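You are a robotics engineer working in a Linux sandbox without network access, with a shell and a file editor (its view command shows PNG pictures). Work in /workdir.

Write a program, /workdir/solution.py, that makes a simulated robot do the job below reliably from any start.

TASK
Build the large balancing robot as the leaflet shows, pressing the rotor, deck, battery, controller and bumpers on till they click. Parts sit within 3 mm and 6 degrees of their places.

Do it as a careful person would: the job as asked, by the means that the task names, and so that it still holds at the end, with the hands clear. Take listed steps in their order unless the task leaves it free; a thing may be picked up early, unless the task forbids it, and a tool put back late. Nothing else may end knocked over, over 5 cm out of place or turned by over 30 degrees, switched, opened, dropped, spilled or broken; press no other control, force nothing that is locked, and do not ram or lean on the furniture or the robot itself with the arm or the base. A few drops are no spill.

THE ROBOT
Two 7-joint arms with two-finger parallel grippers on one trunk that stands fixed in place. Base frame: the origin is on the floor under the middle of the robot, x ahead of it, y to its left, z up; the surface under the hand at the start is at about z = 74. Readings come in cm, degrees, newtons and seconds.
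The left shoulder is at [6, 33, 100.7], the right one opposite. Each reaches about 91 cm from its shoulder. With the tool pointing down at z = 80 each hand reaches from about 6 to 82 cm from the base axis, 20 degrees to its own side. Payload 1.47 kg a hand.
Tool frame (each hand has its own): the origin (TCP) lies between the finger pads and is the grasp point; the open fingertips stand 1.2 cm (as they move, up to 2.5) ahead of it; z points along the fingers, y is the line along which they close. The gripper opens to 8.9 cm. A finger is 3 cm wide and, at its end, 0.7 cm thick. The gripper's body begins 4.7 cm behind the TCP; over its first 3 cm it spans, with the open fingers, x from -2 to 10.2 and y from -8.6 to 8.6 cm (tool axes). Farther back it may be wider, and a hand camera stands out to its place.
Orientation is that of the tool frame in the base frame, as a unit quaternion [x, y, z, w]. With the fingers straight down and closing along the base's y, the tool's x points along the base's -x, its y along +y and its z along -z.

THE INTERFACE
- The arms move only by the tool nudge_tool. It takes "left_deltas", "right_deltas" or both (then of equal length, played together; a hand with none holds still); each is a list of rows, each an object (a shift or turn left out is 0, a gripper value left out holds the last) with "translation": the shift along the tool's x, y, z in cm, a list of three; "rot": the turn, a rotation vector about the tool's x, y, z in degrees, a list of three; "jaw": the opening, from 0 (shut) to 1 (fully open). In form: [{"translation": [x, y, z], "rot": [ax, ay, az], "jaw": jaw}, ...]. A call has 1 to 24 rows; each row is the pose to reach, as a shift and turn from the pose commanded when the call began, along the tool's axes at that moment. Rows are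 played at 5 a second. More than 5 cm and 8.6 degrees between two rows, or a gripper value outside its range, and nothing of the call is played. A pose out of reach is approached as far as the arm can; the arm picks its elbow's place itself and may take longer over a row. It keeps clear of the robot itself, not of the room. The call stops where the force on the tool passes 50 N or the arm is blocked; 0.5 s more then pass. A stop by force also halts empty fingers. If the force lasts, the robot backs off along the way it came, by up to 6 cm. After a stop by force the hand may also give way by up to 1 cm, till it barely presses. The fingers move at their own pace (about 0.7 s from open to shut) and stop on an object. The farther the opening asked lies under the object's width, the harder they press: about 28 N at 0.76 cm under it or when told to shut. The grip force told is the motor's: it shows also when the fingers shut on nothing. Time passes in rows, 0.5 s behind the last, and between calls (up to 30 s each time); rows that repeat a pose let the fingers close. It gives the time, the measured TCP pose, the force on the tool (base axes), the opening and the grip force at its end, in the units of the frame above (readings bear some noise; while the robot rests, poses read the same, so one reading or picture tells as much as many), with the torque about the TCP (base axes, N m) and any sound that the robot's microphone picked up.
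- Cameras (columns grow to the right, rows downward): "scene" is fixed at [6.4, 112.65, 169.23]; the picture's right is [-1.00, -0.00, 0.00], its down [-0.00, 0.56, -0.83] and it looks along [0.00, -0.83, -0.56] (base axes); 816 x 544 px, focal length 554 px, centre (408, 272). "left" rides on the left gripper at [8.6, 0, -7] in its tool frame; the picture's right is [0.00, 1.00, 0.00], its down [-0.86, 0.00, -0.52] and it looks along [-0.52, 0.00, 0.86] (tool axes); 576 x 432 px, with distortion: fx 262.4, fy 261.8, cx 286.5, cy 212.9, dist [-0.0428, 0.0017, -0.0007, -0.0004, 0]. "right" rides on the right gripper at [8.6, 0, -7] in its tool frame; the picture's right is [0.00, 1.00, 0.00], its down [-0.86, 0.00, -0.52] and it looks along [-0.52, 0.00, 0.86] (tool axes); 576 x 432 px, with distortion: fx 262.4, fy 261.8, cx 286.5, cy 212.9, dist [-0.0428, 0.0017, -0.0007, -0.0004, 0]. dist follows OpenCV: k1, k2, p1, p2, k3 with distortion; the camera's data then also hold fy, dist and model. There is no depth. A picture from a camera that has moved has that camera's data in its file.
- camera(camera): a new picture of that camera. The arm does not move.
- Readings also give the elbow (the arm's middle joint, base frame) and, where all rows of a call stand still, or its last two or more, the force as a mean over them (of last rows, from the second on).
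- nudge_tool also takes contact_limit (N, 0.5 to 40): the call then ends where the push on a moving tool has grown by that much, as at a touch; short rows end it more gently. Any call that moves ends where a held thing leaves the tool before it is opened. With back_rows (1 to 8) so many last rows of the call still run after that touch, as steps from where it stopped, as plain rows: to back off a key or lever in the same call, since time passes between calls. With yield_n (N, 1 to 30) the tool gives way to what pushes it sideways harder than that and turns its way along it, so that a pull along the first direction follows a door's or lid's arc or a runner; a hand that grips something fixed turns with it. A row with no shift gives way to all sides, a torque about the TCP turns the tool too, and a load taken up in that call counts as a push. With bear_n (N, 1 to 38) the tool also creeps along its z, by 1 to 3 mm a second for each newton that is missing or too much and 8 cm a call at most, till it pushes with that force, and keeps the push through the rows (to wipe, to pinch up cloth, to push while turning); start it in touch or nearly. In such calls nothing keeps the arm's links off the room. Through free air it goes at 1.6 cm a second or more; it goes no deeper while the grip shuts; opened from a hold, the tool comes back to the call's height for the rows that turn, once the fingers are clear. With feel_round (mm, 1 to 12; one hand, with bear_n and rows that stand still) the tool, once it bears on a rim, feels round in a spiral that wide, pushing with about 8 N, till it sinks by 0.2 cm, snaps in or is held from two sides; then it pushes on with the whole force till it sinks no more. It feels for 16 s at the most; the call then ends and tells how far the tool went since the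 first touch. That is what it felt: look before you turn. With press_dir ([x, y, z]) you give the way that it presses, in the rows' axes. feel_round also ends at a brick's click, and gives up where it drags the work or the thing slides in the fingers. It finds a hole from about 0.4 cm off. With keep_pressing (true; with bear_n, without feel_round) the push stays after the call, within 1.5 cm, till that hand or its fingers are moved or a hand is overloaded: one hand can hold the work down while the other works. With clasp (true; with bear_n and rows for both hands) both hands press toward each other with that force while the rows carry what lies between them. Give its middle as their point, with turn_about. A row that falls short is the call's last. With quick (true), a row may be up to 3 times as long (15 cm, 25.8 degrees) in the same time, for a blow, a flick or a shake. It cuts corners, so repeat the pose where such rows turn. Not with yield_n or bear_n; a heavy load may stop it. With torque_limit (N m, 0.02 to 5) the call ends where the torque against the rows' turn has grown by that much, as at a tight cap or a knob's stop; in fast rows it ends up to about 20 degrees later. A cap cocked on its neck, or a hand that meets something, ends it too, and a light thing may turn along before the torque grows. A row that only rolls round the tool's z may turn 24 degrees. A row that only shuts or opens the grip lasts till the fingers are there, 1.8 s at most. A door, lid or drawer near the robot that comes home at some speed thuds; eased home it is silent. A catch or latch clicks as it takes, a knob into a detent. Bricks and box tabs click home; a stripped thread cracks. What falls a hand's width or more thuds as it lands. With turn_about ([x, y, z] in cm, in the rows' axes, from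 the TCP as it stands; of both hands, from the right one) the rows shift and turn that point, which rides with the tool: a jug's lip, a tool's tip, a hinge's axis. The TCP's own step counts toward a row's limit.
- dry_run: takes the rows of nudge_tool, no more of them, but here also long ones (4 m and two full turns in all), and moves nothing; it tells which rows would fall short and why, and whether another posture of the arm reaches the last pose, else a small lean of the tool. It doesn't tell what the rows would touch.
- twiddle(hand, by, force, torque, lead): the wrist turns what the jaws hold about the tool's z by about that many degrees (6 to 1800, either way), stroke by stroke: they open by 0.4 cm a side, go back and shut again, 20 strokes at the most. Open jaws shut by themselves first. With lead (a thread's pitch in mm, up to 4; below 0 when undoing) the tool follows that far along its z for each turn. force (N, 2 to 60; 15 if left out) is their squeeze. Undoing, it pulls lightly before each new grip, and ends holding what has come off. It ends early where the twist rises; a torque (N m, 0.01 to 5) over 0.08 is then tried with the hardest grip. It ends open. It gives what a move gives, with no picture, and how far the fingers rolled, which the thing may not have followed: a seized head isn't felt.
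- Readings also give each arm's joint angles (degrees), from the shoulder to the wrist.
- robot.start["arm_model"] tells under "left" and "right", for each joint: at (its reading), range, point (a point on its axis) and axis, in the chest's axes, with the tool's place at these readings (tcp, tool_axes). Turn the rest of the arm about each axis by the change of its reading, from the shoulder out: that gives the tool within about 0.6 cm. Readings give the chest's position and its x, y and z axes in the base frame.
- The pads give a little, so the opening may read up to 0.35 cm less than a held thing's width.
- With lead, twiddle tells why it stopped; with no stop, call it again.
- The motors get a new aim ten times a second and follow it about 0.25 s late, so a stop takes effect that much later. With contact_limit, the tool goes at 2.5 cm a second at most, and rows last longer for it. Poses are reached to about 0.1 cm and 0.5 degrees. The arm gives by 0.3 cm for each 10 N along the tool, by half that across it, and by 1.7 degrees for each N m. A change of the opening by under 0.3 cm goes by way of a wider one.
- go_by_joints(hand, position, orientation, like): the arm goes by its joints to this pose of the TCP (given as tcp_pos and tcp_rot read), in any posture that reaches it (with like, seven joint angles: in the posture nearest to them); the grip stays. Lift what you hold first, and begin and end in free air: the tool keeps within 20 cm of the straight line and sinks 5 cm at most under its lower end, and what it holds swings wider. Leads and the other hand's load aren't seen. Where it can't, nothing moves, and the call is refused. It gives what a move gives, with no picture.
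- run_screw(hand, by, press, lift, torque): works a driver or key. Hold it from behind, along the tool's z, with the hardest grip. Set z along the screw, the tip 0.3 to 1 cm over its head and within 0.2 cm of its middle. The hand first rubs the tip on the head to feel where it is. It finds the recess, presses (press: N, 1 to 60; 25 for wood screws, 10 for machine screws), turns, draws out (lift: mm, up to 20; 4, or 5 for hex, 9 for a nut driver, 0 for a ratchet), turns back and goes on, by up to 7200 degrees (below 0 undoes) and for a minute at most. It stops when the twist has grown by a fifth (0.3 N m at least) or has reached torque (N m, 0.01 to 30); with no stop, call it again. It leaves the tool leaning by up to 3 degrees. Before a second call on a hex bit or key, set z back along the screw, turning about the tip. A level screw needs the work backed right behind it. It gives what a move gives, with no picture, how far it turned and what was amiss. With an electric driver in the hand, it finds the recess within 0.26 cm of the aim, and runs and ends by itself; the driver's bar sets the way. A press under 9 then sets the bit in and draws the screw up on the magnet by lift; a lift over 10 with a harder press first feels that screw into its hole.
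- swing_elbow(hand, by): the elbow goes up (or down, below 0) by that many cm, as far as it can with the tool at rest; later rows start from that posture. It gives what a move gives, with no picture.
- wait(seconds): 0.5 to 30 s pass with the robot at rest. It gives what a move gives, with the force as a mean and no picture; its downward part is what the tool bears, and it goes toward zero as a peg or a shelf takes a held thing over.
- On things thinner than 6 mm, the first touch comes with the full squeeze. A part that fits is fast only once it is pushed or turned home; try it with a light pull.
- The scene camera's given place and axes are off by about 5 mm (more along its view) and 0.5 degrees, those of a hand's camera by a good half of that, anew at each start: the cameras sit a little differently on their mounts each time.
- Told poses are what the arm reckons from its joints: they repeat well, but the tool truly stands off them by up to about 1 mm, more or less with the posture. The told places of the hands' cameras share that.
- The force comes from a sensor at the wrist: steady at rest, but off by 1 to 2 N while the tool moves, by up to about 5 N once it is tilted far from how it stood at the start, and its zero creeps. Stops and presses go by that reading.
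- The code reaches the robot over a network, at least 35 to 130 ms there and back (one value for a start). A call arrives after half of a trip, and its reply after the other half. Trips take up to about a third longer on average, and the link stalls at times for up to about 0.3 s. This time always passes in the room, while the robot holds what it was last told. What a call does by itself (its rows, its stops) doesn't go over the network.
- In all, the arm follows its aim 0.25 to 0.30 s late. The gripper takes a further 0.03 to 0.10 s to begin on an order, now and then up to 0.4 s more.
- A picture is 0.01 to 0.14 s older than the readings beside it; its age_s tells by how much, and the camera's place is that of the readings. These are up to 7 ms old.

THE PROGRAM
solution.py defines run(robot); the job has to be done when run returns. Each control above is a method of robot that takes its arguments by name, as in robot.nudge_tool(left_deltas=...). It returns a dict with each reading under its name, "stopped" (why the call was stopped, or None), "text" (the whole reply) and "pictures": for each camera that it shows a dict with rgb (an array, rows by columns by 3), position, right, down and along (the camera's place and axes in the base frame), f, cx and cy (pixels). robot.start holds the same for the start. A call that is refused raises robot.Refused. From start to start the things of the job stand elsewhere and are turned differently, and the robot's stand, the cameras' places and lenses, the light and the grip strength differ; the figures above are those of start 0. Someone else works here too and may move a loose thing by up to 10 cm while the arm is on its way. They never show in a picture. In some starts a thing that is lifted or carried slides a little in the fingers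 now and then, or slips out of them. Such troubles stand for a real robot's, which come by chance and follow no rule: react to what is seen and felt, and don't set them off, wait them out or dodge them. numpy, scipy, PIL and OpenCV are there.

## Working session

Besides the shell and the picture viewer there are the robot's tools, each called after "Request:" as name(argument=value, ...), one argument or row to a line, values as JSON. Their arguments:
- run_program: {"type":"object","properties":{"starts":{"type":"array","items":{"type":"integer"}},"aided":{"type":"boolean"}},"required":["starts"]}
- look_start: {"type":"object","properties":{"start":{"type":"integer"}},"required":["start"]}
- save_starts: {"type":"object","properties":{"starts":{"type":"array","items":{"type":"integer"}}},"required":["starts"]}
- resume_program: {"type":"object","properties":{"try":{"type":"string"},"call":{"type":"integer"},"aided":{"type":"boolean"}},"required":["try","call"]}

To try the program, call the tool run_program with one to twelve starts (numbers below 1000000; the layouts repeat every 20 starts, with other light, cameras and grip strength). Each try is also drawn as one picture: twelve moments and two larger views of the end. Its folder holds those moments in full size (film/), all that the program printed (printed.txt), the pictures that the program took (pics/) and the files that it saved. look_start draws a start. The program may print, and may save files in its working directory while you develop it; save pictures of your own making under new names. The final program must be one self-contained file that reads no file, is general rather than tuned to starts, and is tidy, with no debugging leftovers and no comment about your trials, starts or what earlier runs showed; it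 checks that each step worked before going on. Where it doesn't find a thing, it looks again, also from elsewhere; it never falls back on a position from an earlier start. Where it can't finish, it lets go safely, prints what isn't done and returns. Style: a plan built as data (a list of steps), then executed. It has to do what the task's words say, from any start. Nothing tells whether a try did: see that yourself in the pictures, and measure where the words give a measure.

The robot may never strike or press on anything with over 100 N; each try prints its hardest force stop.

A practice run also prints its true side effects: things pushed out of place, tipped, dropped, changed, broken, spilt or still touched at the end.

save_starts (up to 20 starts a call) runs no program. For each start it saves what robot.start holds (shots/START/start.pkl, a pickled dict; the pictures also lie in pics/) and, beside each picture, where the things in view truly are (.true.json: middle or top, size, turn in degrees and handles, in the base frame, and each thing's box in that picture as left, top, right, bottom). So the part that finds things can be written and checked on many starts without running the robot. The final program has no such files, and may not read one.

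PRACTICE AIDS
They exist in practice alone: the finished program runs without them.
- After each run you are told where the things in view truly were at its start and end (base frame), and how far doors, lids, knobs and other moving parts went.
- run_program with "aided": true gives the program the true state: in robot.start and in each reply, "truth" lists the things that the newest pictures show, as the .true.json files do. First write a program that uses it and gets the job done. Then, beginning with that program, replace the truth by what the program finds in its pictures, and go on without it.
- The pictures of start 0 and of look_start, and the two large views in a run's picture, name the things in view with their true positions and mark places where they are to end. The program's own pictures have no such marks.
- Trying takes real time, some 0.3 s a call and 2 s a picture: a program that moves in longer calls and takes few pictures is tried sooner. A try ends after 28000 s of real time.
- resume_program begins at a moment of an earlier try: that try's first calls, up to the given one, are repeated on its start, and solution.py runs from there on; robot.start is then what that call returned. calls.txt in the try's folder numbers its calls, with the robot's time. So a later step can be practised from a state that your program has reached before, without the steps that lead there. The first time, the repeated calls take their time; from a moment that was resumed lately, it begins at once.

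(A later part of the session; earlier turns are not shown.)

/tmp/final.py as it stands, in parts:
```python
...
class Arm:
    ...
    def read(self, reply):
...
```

View /workdir/v/m.png

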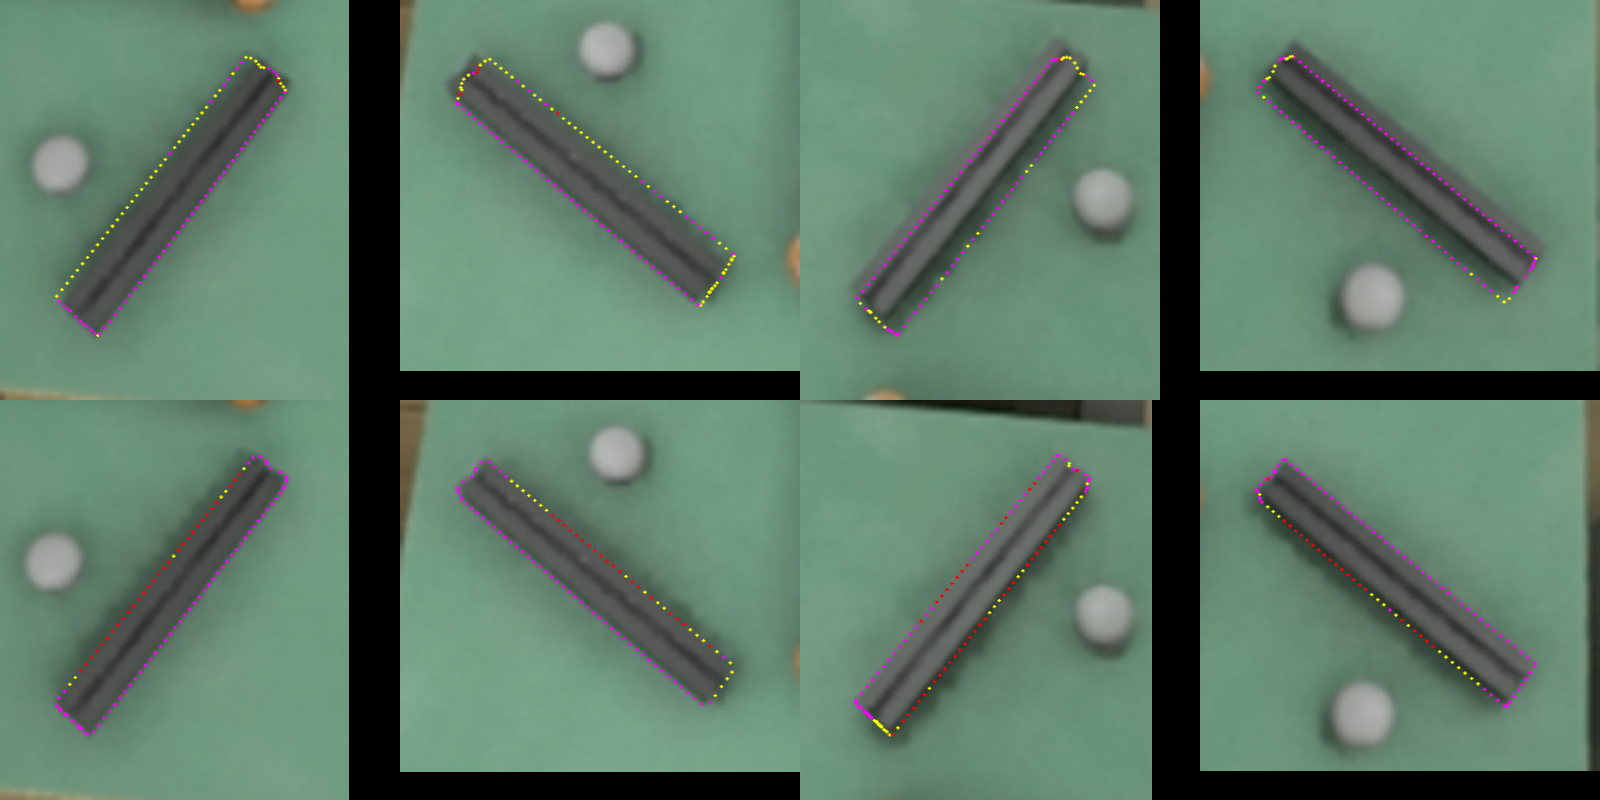

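```bash
cd /workdir; sed -n 610,680p runs/031_start207/trace.txt | grep -v 'look$' | cut -c1-200;  sed -n 740,770p runs/031_start207/trace.txt | grep -v 'look$' | cut -c1-200; python - <<'E'
import json,glob
print(open('/workdir/runs/031_start207/calls.txt').read().split('\n')[440][:200])
E
```

```text
== MOVE bumper right from (67.58 -34.17 74.00 | -98.67 0.00 -0.00) grip (0.00 0.00 2.65 | 90.00 0.00 180.00) w 2.19 seat (-6.50 6.50 13.98 | 0.00 0.00 0.00) real 1915
  #438 r t=875 joints -> [67.64, -34.0, 93.07] [-1 30  0 82  0 68  7] Fz 0.3 w 2.89
  #439 r t=877 n=3 [0. 0. 0.] jaw 3.0 -> [67.54, -34.15, 93.06] F [-0.5, -1.3, -0.4] w 3.0
  #440 r t=883 n=8 [-0.    0.07 12.14] {'lim': 6} -> [67.56, -34.26, 80.94] F [-0.7, -1.3, 0.1] w 3.0
     fit bumper x1 v1 share 0.76 (67.67 -34.14 74.00 | -98.67 0.00 0.00) moved [-0.04  0.08  0.    0.    0.    0.  ]
  #442 r t=884 n=3 [ 0.08 -0.04  1.5 ] {'lim': 6} -> [67.68, -34.24, 79.37] F [0.0, -0.9, -0.1] w 3.0
  #443 r t=886 n=4 [0.   0.   2.17] {'lim': 5} -> [67.65, -34.24, 77.24] F [-0.7, -1.3, -0.2] w 3.0
  #444 r t=887 n=5 [ 0.  -0.   0.6] {'lim': 4} -> [67.64, -34.26, 76.62] F [-0.6, -1.2, 0.1] w 3.0
  #445 r t=889 n=3 [0. 0. 0.] jaw 0.0 -> [67.64, -34.26, 76.63] F [-0.6, -1.2, 0.2] w 2.13
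  #446 r t=891 n=6 [ 0.   -0.   -2.98] {'lim': 15} -> [67.62, -34.25, 79.63] F [-0.4, -1.1, -0.2] w 2.13
  #447 r t=893 n=6 [ -0.03   0.11 -16.87] -> [67.65, -34.27, 96.5] F [-0.2, -1.0, -0.8] w 2.13
  #448 r t=894 joints -> [47.14, 20.81, 96.46] [52 48  1 46 -1 86 -1] Fz 0.3 w 2.13
     fit floor x16 v1 share 0.68 (48.63 11.79 73.95 | -36.02 0.09 0.29) moved [-0.13  0.06 -0.05  0.29  0.09 -0.11]
     hold True 0.2s shares [0.37 0.37]  vs gripped [-0.    0.01 -0.2  -0.   -0.01  0.  ] foot [-0.    0.01 -0.2 ]
  #450 r t=898 n=6 [ 0.01 -0.1   4.55] {'lim': 6} -> [47.11, 20.83, 91.91] F [-0.4, -1.5, 0.2] w 2.13
     fit floor x16 v1 share 0.64 (48.61 11.80 73.94 | -36.16 0.07 0.35) moved [-0.02 -0.   -0.06  0.35  0.07 -0.13]
     hold False 0.1s shares [0.   0.43]  vs gripped [-0.    0.01 -0.2  -0.   -0.01  0.  ] foot [-0.    0.01 -0.2 ]
  #452 r t=904 n=22 [-0.    0.    2.06] {'lim': 4} -> [47.15, 20.81, 90.61] F [-0.6, -1.4, 0.8] w 2.13 CONTACT row 18
  #453 r t=907 n=21 [0. 0. 2.] {'lim': 12} -> [47.14, 20.81, 90.61] F [-0.7, -1.5, 1.2] w 2.13 CONTACT row 11
  #454 r t=910 n=21 [ 0.   -0.01  2.  ] {'lim': 18} -> [47.15, 20.82, 90.61] F [-1.4, -2.2, 1.3] w 2.13 CONTACT row 16
  #455 r t=915 n=21 [ 0.01 -0.01  2.  ] {'lim': 26} -> [47.15, 20.84, 90.6] F [-2.3, -3.2, 2.1] w 2.13 CONTACT row 21
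  #456 r t=920 n=22 [-0.01 -0.01  2.  ] {'lim': 36} -> [47.21, 20.89, 90.6] F [-5.8, -8.8, 24.7] w 2.13
  #457 r t=922 n=4 [ 0.01  0.01 -1.35] {'lim': 6} -> [47.21, 20.85, 90.61] F [-3.3, -4.8, 9.0] w 2.13
     fit floor x16 v1 share 0.63 (48.63 11.82 73.96 | -36.44 0.11 0.18) moved [ 0.    0.03 -0.04  0.18  0.11 -0.28]
     hold True 0.2s shares [0.48 0.49]  vs gripped [ 0.   -0.01  0.06  0.    0.01  0.  ] foot [ 0.   -0.01  0.06]
  #459 r t=925 n=3 [ 0.    0.   -1.59] {'lim': 6} -> [47.17, 20.81, 91.53] F [-0.9, -1.1, 0.1] w 2.13
  #460 r t=926 n=2 [ 0.07  0.05 -0.67] {'lim': 6} -> [47.3, 20.82, 92.2] F [-0.5, -1.0, -0.4] w 2.13
  #461 r t=930 n=22 [0.   0.   2.05] {'lim': 4} -> [47.22, 20.81, 90.64] F [-1.0, -1.1, 0.7] w 2.13 CONTACT row 21
  #462 r t=934 n=22 [0.   0.01 2.  ] {'lim': 12} -> [47.2, 20.81, 90.64] F [-0.9, -1.1, 0.3] w 2.13 CONTACT row 12
  #463 r t=937 n=21 [-0.01 -0.01  2.  ] {'lim': 18} -> [47.22, 20.84, 90.63] F [-3.2, -2.6, 1.8] w 2.13 CONTACT row 15
  #464 r t=942 n=21 [ 0.   -0.01  2.  ] {'lim': 26} -> [47.3, 20.94, 90.62] F [-8.6, -7.7, 25.1] w 2.13
  #465 r t=947 n=21 [-0.01 -0.02  2.  ] {'lim': 36} -> [47.42, 21.14, 90.62] F [-10.3, -9.6, 46.7] w 2.13
  #466 r t=948 n=5 [ 0.03  0.03 -1.58] {'lim': 6} -> [47.33, 21.0, 90.6] F [-9.3, -8.0, 30.3] w 2.13
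     fit floor x16 v1 share 0.65 (48.67 11.95 73.98 | -36.81 0.15 0.02) moved [-0.05  0.12 -0.02  0.02  0.15 -0.37]
     hold True 0.2s shares [0.48 0.48]  vs gripped [ 0.    0.    0.05 -0.    0.01  0.  ] foot [0.01 0.   0.05]
  #468 r t=951 n=3 [ 0.02  0.02 -1.61] {'lim': 6} -> [47.32, 20.9, 90.61] F [-6.0, -3.7, 12.0] w 2.13
  #469 r t=952 n=3 [ 0.12  0.11 -1.6 ] {'lim': 6} -> [47.5, 20.81, 91.34] F [-2.2, -0.3, 0.0] w 2.13
  #470 r t=953 n=2 [ 0.08 -0.1  -0.87] {'lim': 6} -> [47.52, 20.99, 92.26] F [-0.2, -1.1, -0.4] w 2.13
  #471 r t=954 n=1 [-0.03  0.02  0.  ] -> [47.51, 20.87, 92.22] F [-0.5, -1.1, -0.4] w 2.13
  #472 r t=955 n=1 [ 0.04 -0.03 -0.  ] -> [47.5, 20.98, 92.24] F [-0.1, -1.1, -0.5] w 2.13
  #473 r t=958 n=22 [0.01 0.01 2.05] {'lim': 4} -> [47.46, 20.99, 91.31] F [-1.2, -0.7, 0.6] w 2.13 CONTACT row 14
  #474 r t=961 n=22 [0.01 0.01 2.  ] {'lim': 12} -> [47.38, 20.97, 91.15] F [-2.7, -2.6, 1.3] w 2.13 CONTACT row 12
  #475 r t=966 n=22 [0.02 0.01 2.  ] {'lim': 18} -> [47.36, 20.98, 90.62] F [-4.3, -3.9, 2.1] w 2.13 CONTACT row 22
  #476 r t=971 n=21 [ 0.01 -0.    2.  ] {'lim': 26} -> [47.48, 21.14, 90.64] F [-8.6, -7.7, 24.9] w 2.13
  #477 r t=976 n=22 [-0.   -0.01  2.  ] {'lim': 36} -> [47.66, 21.41, 90.65] F [-10.1, -8.9, 47.6] w 2.13
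  #478 r t=978 n=5 [ 0.03  0.02 -1.56] {'lim': 6} -> [47.53, 21.21, 90.62] F [-9.1, -8.1, 30.4] w 2.13
     fit floor x16 v1 share 0.66 (48.69 12.06 74.01 | -37.45 0.12 -0.32) moved [-0.04  0.1   0.01 -0.31  0.12 -0.64]
     hold True 0.2s shares [0.44 0.44]  vs gripped [ 0.    0.    0.06 -0.    0.01  0.  ] foot [0.   0.   0.06]
  #480 r t=980 n=3 [ 0.01  0.01 -1.59] {'lim': 6} -> [47.45, 21.05, 90.6] F [-6.2, -5.3, 12.2] w 2.13
  #481 r t=982 n=3 [ 0.19 -0.13 -1.61] {'lim': 6} -> [47.48, 21.09, 90.96] F [-3.3, -3.5, -2.2] w 2.13
  #482 r t=983 n=3 [ 0.12 -0.14 -1.25] {'lim': 6} -> [47.61, 21.43, 92.53] F [-0.8, -1.0, -0.4] w 2.13
  #483 r t=984 n=1 [-0.15 -0.02  0.23] -> [47.52, 21.3, 92.35] F [-0.7, -0.9, -0.3] w 2.13
  #484 r t=985 n=1 [-0.03 -0.04  0.  ] -> [47.41, 21.3, 92.37] F [-0.5, -0.7, -0.6] w 2.13
  #485 r t=988 n=23 [0.   0.   2.15] {'lim': 4} -> [47.42, 21.3, 91.36] F [-0.6, -0.9, 0.5] w 2.13 CONTACT row 15
  #486 r t=992 n=22 [0. 0. 2.] {'lim': 12} -> [47.48, 21.4, 91.36] F [-1.0, -1.1, 0.5] w 2.13 CONTACT row 14
  #487 r t=996 n=22 [-0.02  0.    2.  ] {'lim': 18} -> [47.49, 21.42, 91.35] F [-0.4, -1.1, 1.2] w 2.13 CONTACT row 19
  #488 r t=1001 n=21 [-0.02 -0.01  2.  ] {'lim': 26} -> [47.73, 21.72, 91.12] F [0.0, -0.6, 19.6] w 2.13
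  #489 r t=1006 n=22 [-0.04 -0.01  2.  ] {'lim': 36} -> [47.84, 21.9, 90.61] F [-2.1, -2.4, 36.5] w 2.13
  #490 r t=1008 n=5 [ 0.04  0.02 -1.6 ] {'lim': 6} -> [47.85, 21.9, 90.66] F [-0.1, -0.2, 1.3] w 2.13 CONTACT row 5 
  #491 r t=1009 n=4 [0. 0. 0.] {'yield_n': 1.5} -> [47.84, 21.88, 90.68] F [-0.1, -0.3, 1.2] w 2.13
  #492 r t=1011 n=5 [ 0.03  0.01 -1.53] {'lim': 6} -> [47.88, 21.86, 92.1] F [-0.4, -0.7, -0.2] w 2.13
     fit floor x16 v1 share 0.67 (48.67 12.04 73.96 | -37.55 0.12 0.28) moved [-0.01 -0.03 -0.04  0.28  0.12 -0.1 ]
     hold False 0.2s shares [0.24 0.4 ]  vs gripped [ 0.    0.    0.06 -0.    0.01  0.  ] foot [0.   0.   0.06]
  #494 r t=1014 n=2 [-0.8   0.19 -0.03] {'lim': 6} -> [47.51, 21.15, 92.22] F [-0.4, -0.9, -0.6] w 2.13
  #544 r t=1149 n=22 [-0.04 -0.02  2.  ] {'lim': 18} -> [47.35, 21.34, 90.64] F [-0.4, -0.2, 0.8] w 2.08 CONTACT row 18
  #545 r t=1154 n=22 [-0.04 -0.02  2.  ] {'lim': 26} -> [47.34, 21.35, 90.62] F [-5.3, -5.7, 24.0] w 2.08
  #546 r t=1158 n=21 [-0.04 -0.04  2.  ] {'lim': 36} -> [47.44, 21.55, 90.62] F [-8.9, -10.2, 46.0] w 2.08
  #547 r t=1160 n=4 [ 0.04  0.04 -1.31] {'lim': 6} -> [47.39, 21.4, 90.61] F [-7.7, -7.9, 32.0] w 2.08
!!  Setback the bumper does not go into its seat
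  #548 r t=1161 n=3 [ 0.15  0.12 -5.54] -> [47.38, 21.23, 93.43] F [-0.9, -0.8, 0.3] w 2.08
  #549 r t=1164 joints -> [31.91, -52.05, 105.99] [-35 -31  -1 130   0  81   0] Fz -0.3 w 2.08
  #550 l t=1167 joints -> [48.53, 12.08, 104.03] [ 23  -1   3 106   0  75 135] Fz 0.3 w 8.83
  #552 l t=1170 joints -> [48.54, 12.07, 104.0] [ 23  -1   4 106   0  75  45] Fz 0.4 w 8.83
  #554 l t=1172 joints -> [48.52, 12.11, 104.0] [ 23  -1   4 106   0  75 -45] Fz 0.5 w 8.83
  #556 l t=1175 joints -> [48.51, 12.11, 103.99] [  23   -1    3  106    0   75 -135] Fz 0.6 w 8.83
  found face rack share 0.94 (46.03 41.87 73.87 | -90.71 0.00 0.10) scores [1]
  found post rack share 0.90 (35.46 29.92 73.99 | -98.81 0.01 0.02) scores [1]
  found leaflet share 0.58 (64.17 14.82 74.00 | -88.39 0.00 0.00) scores [1]
  found bumper share 0.74 (63.15 -9.10 74.00 | -100.35 0.00 0.00) scores [1]
  found floor share 0.73 (48.44 12.23 74.03 | -36.66 0.10 0.16) scores [1]
== MOVE bumper right from (31.97 -52.03 103.56 | -126.22 -0.03 0.09) grip (0.00 -0.01 2.41 | 90.00 0.20 180.00) w 2.13 spot (37.80 0.50 74.07 | 30.00 0.00 0.00) real 3492
  #558 l t=1183 joints -> [31.99, 52.03, 106.0] [-34 -31  -1 130  -1  81   1] Fz 0.5 w 8.88
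  #559 r t=1186 joints -> [37.75, 0.54, 96.03] [ 40  -1   7 119   0  62 -74] Fz -0.2 w 2.08
     hold False 0.1s shares [0. 0.]  vs gripped [-0.   -0.   -0.22  0.   -0.    0.  ] foot [-0.   -0.   -0.22]
  #561 r t=1194 n=20 [ 0.06 -0.   18.52] {'lim': 6} -> [37.78, 0.47, 77.48] F [-0.9, -0.8, -0.5] w 2.08
  #562 r t=1197 n=24 [ 0.01 -0.    2.35] {'lim': 4} -> [37.83, 0.49, 76.54] F [-1.1, -0.8, -0.3] w 2.08 CONTACT row 12
  #563 r t=1198 n=3 [0. 0. 0.] jaw 3.1 -> [37.82, 0.49, 76.54] F [-1.4, -0.5, -0.5] w 3.16
  #564 r t=1200 n=4 [ 0.    0.   -5.51] -> [37.81, 0.48, 82.04] F [-0.6, -0.6, 0.1] w 3.16
!!  Setback the bumper may not stand upright
  #565 r t=1201 n=4 [ -0.06   0.01 -10.96] -> [37.82, 0.51, 93.0] F [-0.3, -0.7, -0.5] w 3.16
441 882.9 s camera
```

```bash
cd /workdir; ls; ls src dev; wc -l src/*.py
```

```text
dev
mkdev.sh
mkinj.sh
mkinj2.sh
pics
runs
shots
solution.py
src
src_old_0200
src_old_1515
src_old_1845
src_old_1900
start0
v
dev:
base.pkl
camlib.py
crop.py
d0.log
d1.log
data.py
dr.py
drops.py
drops0.pkl
drops1.pkl
dv.py
e1.py
ed.py
hv.py
hv2.py
inject.py
inject2.py
mkres.py
mock.py
mont.py
ortho.py
pfit.py
res0.pkl
res1.pkl
res2.pkl
res3.pkl
res4.pkl
res5.pkl
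show.py
sl.py
sm.py
t1.py
t10.py
t11.py
t12.py
t13.py
t14.py
t15.py
t16.py
t17.py
t18.py
t19.py
t2.py
t20.py
t21.py
t22.py
t23.py
t24.py
t25.py
t26.py
t27.py
t28.py
t3.py
t4.py
t5.py
t6.py
t7.py
t8.py
t9.py
tr.py
tr2.py
trace.py
x1.py
x10.py
x2.py
x3.py
x4.py
x5.py
x6.py
x7.py
x8.py
x9.py
xlib.py

src:
a_geom.py
b_models.py
c_vision.py
d_find.py
d_stray.py
e_arm.py
f_plan.py
g_bench.py
h_choose.py
i_build.py
z_main.py
  231 src/a_geom.py
  127 src/b_models.py
  216 src/c_vision.py
  120 src/d_find.py
  124 src/d_stray.py
  227 src/e_arm.py
   87 src/f_plan.py
  202 src/g_bench.py
  312 src/h_choose.py
  364 src/i_build.py
   15 src/z_main.py
 2025 total
```

```bash
cd /workdir; cat src/d_stray.py src/g_bench.py
```

```text
# ---------------------------------------------------------------- finding a part that fell

class Evidence:
    """Where a view shows something of these colours that the known scene does not explain."""

    def __init__(self, view, scene, colours):
        self.view, self.eye = view, view.pose[:3, 3]
        rgb = view.image[::2, ::2]
        size = rgb.shape[:2]
        self.rays = view.rays(2 * np.stack(np.meshgrid(np.arange(size[1]), np.arange(size[0])), -1))
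        depth, expected = view.expected(scene, self.rays)
        expected[expected == COLOUR_ID['pale']] = COLOUR_ID['unsure']
        known = np.zeros(size)
        for colour in np.unique(expected):
            alike = 1.0 if colour == COLOUR_ID['unsure'] else likeness(rgb, colour) ** 0.5
            known = np.maximum(known, alike * cv2.dilate(np.uint8(expected == colour).reshape(size), np.ones((3, 3))))
        wanted = np.max([likeness(rgb, colour) ** 0.5 for colour in colours], 0)
        self.merit = np.float32(np.log(0.15 + (1.2 + 1.3 * wanted) * (1 - known) + 0.85 * wanted * known))
        self.depth = np.float32(depth).reshape(size)

    def seeds(self, count, random):
        """Points in space behind the pixels that speak most for the part."""
        chance = np.maximum(np.float64(cv2.blur(self.merit, (3, 3)).ravel()), 0) ** 2 + EPS
        chosen = random.choice(len(chance), count, p=chance / chance.sum())
        depth = self.depth.ravel()[chosen] - 16 * random.random(count) ** 2
        return self.eye + depth[:, None] * self.rays[chosen]

    def weigh(self, points, normals, blur):
        """For each row of surface points, the merit of the pixels that they would cover."""
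        pixels = np.float32(self.view.project(points.reshape(-1, 3))).reshape(len(points), -1, 2)
        towards = self.eye - points
        distance = np.sqrt(np.einsum('nmi,nmi->nm', towards, towards))
        facing = np.maximum(np.einsum('nmi,nmi->nm', towards, normals), 0) / distance
        seen = self.view.inside(pixels) * (distance < self.view.sample(pixels / 2, self.depth))
        return np.mean(seen * facing * self.view.sample(pixels / 2, cv2.GaussianBlur(self.merit, (0, 0), blur)), 1)


def surface_marks(shape, random, count=80):
    """Points spread over a shape's surface, taken from its middle, with their normals."""
    points = random.uniform(shape.low - 0.05, shape.high + 0.05, (20000, 3))
    points = points[np.abs(shape.distance(points) - 0.025) < 0.025][:count]
    slopes = [shape.distance(points + step) - shape.distance(points) for step in 1e-4 * np.eye(3)]
    return points - shape.middle, unit(np.transpose(slopes))


def spread_out(order, places, count):
    """The first `count` in this order, but no more than a quarter of them from one neighbourhood."""
    chosen, taken = [], Counter()
    for k in order:
        cell = tuple(np.floor(places[k, :2] / 10))
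        taken[cell] += 1
        if taken[cell] <= count / 4:
            chosen.append(k)
    return chosen[:count]


def stray_poses(shape, views, scene, count=8):
    """Distinct poses, in any attitude, for a shape to cover what the scene leaves unexplained."""
    random = np.random.default_rng(0)
    evidence = [Evidence(view, scene, {solid.colour for solid in shape.solids}) for view in views]
    marks, normals = surface_marks(shape, random)
    radius = np.linalg.norm(marks, axis=1).max()

    def placed(turns, places):
        return marks @ turns.transpose(0, 2, 1) + places[:, None]

    def scores(turns, places, blur):
        points, turned_normals = placed(turns, places), normals @ turns.transpose(0, 2, 1)
        sunk = np.maximum(TABLE_Z - points[..., 2].min(1), 0)
        return np.mean([one.weigh(points, turned_normals, blur) for one in evidence], 0) - 0.1 * sunk

    seeds = np.concatenate([one.seeds(8000 // len(views), random) for one in evidence])
    turns = Rotation.random(len(seeds), random).as_matrix()
    places = seeds - np.einsum('nij,nj->ni', turns, random.choice(marks, len(seeds)))
    for keep, stride in (1500, 1.0), (600, 0.6), (300, 0.4), (150, 0.25), (100, 0.12):
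        best = scores(turns, places, 2.5 * stride)
        order = spread_out(np.argsort(-best), places, keep)
        turns, places, best = turns[order], places[order], best[order]
        for _ in range(25):
            steps = random.normal(0, stride, (2, len(best), 3))
            trial = Rotation.from_rotvec(steps[0] / radius).as_matrix() @ turns, places + steps[1]
            score = scores(*trial, 2.5 * stride)
            better = score > best
            turns[better], places[better], best[better] = trial[0][better], trial[1][better], score[better]
    found, clouds = [], placed(turns, places)
    for k in np.argsort(-best):
        if all(cdist(clouds[k], clouds[other]).min(1).mean() > 0.25 + 0.1 * radius for other in found):
            found.append(k)
    return [twist(np.r_[places[k], Rotation.from_matrix(turns[k]).as_rotvec(degrees=True)]) @ pose(*-shape.middle)
            for k in spread_out(found, places, count)]


def resting(shape, T):
    """The pose nearest to T in which a shape lies square on the table."""
    up = max([*T.T[:3, :3], *-T.T[:3, :3]], key=lambda axis: axis[2])
    T = about(apply(T, shape.middle), turn_onto(up, [0, 0, 1])) @ T
    return raised(T, TABLE_Z - apply(T, shape.corners)[:, 2].min())


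def attitudes(shape, T):
    """The poses in which a shape takes up about the same room as at T, and those laid on the table."""
    turns = [about(centre, twist(np.r_[0, 0, 0, turn])) for centre in (shape.middle, np.median(shape.points, 0))
             for turn in Rotation.create_group('O').as_rotvec(degrees=True)]
    poses = [T @ turn for turn in turns
             if np.abs(np.ptp(apply(turn, shape.corners), axis=0) - (shape.high - shape.low)).max() < 0.9]
    return poses + [resting(shape, one) for one in poses]


def locate(thing, guesses, views, others):
    """The pose in which the views show a part that may lie anyhow, and the share of edges that fit."""
    def refined(T, reaches):
        trial = replace(thing, pose=T)
        share = fit([trial], views, others + [trial], (0.7, 0.7, 0.7, 8, 8, 8), reaches, pose(*trial.middle()))
        hovers = min(trial.lowest() - TABLE_Z, *(gap(trial, other) for other in others)) - 0.3
        unsupported = max(hovers, TABLE_Z - trial.lowest(), 0)
        found = sum(Edges(view, trial, others).found() for view in views)
        return -found * share / (1 + (unsupported / 0.4) ** 2), share, trial.pose

    rough = ranked(refined(T, (6, 3)) for T in guesses)
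    rough = ranked(rough + [refined(T, (6, 3)) for T in attitudes(thing.shape, rough[0][2])])
    _, share, T = ranked(refined(T, (3, 2, 2)) for _, _, T in rough[:4])[0]
    return T, share


# ---------------------------------------------------------------- keeping track of the table

CLEAR_Z = TABLE_Z + 16.5
SURVEY_SPOTS = {'right': (47, -24), 'left': (46, 30)}
LANDMARKS = ['floor', 'top', 'deck', 'rotor']
OTHER_THINGS = ['face rack', 'post rack', 'leaflet', 'battery', 'controller'] + 4 * ['bumper']
SEARCH_TURNS = {'leaflet': 90, 'post rack': 180, 'top': 90, 'battery': 180, 'rotor': 15, 'bumper': 15}
LOOK_ALIKE = {'floor': (0, 90, 180, 270), 'deck': (0, 180), 'controller': (0, 180)}
BARELY_SEEN, SEEN, PLAINLY_SEEN, WELL_SEEN = 0.15, 0.3, 0.42, 0.5


class Unfinished(Exception):
    """The job cannot go on."""


def level(things):
    """Stands things that rest on one another back on the table."""
    T = things[0].pose
    move(things, pose(*T[:2, 3], TABLE_Z, yaw_of(T)) @ inv(T))


def best_fit(things, changes, views, others, sigma, reaches):
    """Fits the things after each of these (weight, change of pose), and keeps the best fit."""
    results = []
    for weight, change in changes:
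        trial = [replace(thing, pose=change @ thing.pose) for thing in things]
        share = fit(trial, views, others + trial, sigma, reaches)
        results.append((weight * share, share, trial))
    _, share, trial = max(results, key=lambda result: result[0], default=(0, 0, things))
    return share, [thing.pose for thing in trial]


def turned(thing):
    """The changes of pose after which a thing looks nearly the same, with equal weights."""
    return [(1, thing.pose @ pose(yaw=yaw) @ inv(thing.pose)) for yaw in LOOK_ALIKE.get(thing.kind, (0,))]


def straighten(thing):
    """Names the most upright of a part's like ends its top, and lays it square if it nearly lies so."""
    T = max((thing.pose @ tumble for tumble in tumbles(thing.kind)), key=lambda T: T[2, 2])
    if HANDLING[thing.kind].turns == ROUND or (thing.kind == 'post' and T[2, 2] < 0.9):
        T = T @ pose(yaw=np.degrees(np.arctan2(-T[2, 0], T[2, 1])))
    flat = resting(thing.shape, T)
    lies_square = np.abs(apply(flat, thing.shape.corners) - apply(T, thing.shape.corners)).max() < 0.25
    thing.pose = flat if lies_square else T


class Bench:
    """The two arms, and what is known of the things on the table."""

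    def __init__(self, robot):
        self.arms = right, left = [Arm(robot, name) for name in SURVEY_SPOTS]
        right.partner, left.partner = left, right
        self.scene, self.table, self.floor = [], None, None

    def group(self, thing):
        """A thing and what stands on it."""
        return [thing] + [part for part in self.scene if part.base is thing]

    def without(self, *things):
        return [thing for thing in self.scene if thing not in things]

    def holder(self):
        return next((arm for arm in self.arms if arm.load), None)

    def passing_height(self, arm, T):
        """The TCP's height at which the hand and its load clear all that stands on the way to T."""
        ends = np.r_[arm.ends(arm.pose), arm.ends(T)]
        hang = -ends[:, 2].min()
        radius = np.linalg.norm(ends[ends[:, 2] < 0, :2], axis=1).max()
        way = arm.way(T)
        points = np.concatenate([[[*way[0], TABLE_Z]]] + [thing.outline() for thing in self.without(arm.load)])
        apart = cdist(points[:, :2], way).min(1)
        return max(CLEAR_Z + hang, points[apart < radius + 3, 2].max() + hang + 1, points[apart < 14, 2].max() - 3)

    def carry(self, arm, T):
        """Takes the tool up, and across to above T, with room for a load to hang lower than it did."""
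        height = self.passing_height(arm, T)
        if arm.load:
            height += next((spare for spare in (3, 2, 1) if arm.reaches(at_height(T, height + spare))), 0)
        if arm.pose[2, 3] < height - 0.5:
            arm.go(at_height(arm.pose, height))
        arm.swing(at_height(T, max(height, T[2, 3])))

    def park(self, arm):
        T = arm.rolled(32, 52 * np.sign(arm.shoulder[1]), 106, 0)
        if np.linalg.norm(T[:2, 3] - arm.pose[:2, 3]) > 1:
            self.carry(arm, T)

    def travel(self, arm, T):
        self.park(arm.partner)
        self.carry(arm, T)

    def look_round(self, arm, xy, z):
        """Four views from above a spot, or from as near to it as the arm gets at its ease."""
        x, y = arm.shoulder[:2] + unit(xy - arm.shoulder[:2]) * np.clip(arm.distance(xy), 30, 56 + (107 - z) / 2)
        self.park(arm.partner)
        views = []
        for roll in np.array([135, 45, -45, -135]) * (1 if arm.roll(arm.pose) > 0 else -1):
            self.carry(arm, arm.rolled(x, y, z, roll))
            if arm.width < FULL_WIDTH - 0.5:
                arm.grip(FULL_WIDTH)
            views.append(arm.look())
        return views

    def look_at(self, xy, z):
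        return self.look_round(min((arm for arm in self.arms if not arm.load), key=lambda arm: arm.distance(xy)), xy, z)

    def overview(self, height):
        return [view for arm in self.arms if not arm.load
                for view in self.look_round(arm, np.array(SURVEY_SPOTS[arm.name], float), height)]

    def find(self, things, survey, least):
        """Moves the things, as one, to where the survey shows them; False if it shows them nowhere."""
        others = self.without(*things)
        allowed = covered(self.table.corners)
        for other in others:
            if other.pose[2, 3] < TABLE_Z + 0.5:
                allowed &= ~covered(other.outline(), 0.5)
        matches = survey.matches(things, SEARCH_TURNS.get(things[0].kind, 360), allowed, 24)
        variants = [(score, change @ turn) for score, change in matches[:1] for _, turn in turned(things[0])]
        for changes in matches[1:8] + variants, matches[8:]:
            share, poses = best_fit(things, changes, survey.views, others, ON_TABLE, (4, 2, 2))
            if share > least:
                for thing, T in zip(things, poses):
                    thing.pose = T
                return True
        return False

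    def collect(self, kinds, views, least):
        """Makes up the scene of a thing of each kind, looking again from elsewhere for any not seen."""
        survey, self.scene = Survey(views), []
        if not self.table:
            table = survey.table()
            for user in self, *self.arms, *views:
                user.table = table
        for kind in kinds:
            things = unpacked(kind)
            if not self.find(things, survey, least):
                survey = Survey(self.overview(100))
                if not self.find(things, survey, least):
                    raise Unfinished(f'no {kind} is to be seen')
            self.scene += things

    def survey(self):
        """Finds everything on the table, and measures on the way how the cameras are mounted."""
        views = self.overview(107)
        self.collect(LANDMARKS, views, BARELY_SEEN)
        for arm in self.arms[::-1]:
            mark = min(self.scene[:2], key=lambda thing: arm.distance(thing.pose[:2, 3]))
            near = self.look_round(arm, mark.pose[:2, 3], 101)
            mount = calibrate(near, self.scene, arm.mount)
            for view in views:
                if view.mount is arm.mount:
                    view.mount, view.pose = mount, view.told @ mount
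            views, arm.mount = views + near, mount
        self.collect(LANDMARKS + OTHER_THINGS, views, SEEN)
        self.floor = self.scene[0]

    def refit(self, thing, survey, lost):
        """Brings a thing that stands on the table up to date; False if the survey does not show it."""
        things = [one for one in self.group(thing) if one is thing or one is not lost]
        others = self.without(lost, *things)
        if sum(len(Edges(view, one, others)) for view in survey.views for one in things) < 40:
            return False
        share, poses = best_fit(things, [(1, np.eye(4))], survey.views, others, ON_TABLE, (8, 4, 2, 2))
        if share < WELL_SEEN:
            before = thing.pose
            if self.find(self.group(thing), survey, max(PLAINLY_SEEN, share + 0.2)):
                if np.linalg.norm(thing.pose[:2, 3] - before[:2, 3]) < 15 or thing is lost:
                    return True
                move(self.group(thing), before @ inv(thing.pose))
        if share > SEEN:
            move(self.group(thing), poses[0] @ inv(thing.pose))
        return share > SEEN

    def trace(self, part, views):
        """Looks for a part in any attitude, then again from close by; False if it is not found."""
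        others = self.without(part)
        guesses = [T for T in (part.pose, part.origin) if T is not None] + stray_poses(part.shape, views, others)
        T, share = locate(part, guesses, views, others)
        if share > SEEN:
            near = self.look_at(apply(T, part.shape.middle)[:2], 96)
            T, share = locate(part, [T, *stray_poses(part.shape, near, others)], near, others)
        if share > WELL_SEEN:
            part.pose, part.base = T, None
            straighten(part)
        return share > WELL_SEEN

    def find_again(self, thing):
        """Looks for a thing that is not where it was: first round that place, then everywhere."""
        place = thing.middle()[:2]
        for look in (lambda: self.look_at(place, 104), lambda: self.overview(107), lambda: self.overview(98)):
            survey = Survey(look())
            for other in self.without(thing):
                if other.base is None and other.tilt() < 1 and abs(other.pose[2, 3] - TABLE_Z) < 0.3:
                    self.refit(other, survey, thing)
            if self.trace(thing, survey.views) if thing.kind in PINCHES else self.refit(thing, survey, thing):
                return
        raise Unfinished(f'the {thing.kind} is not to be found again')
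```

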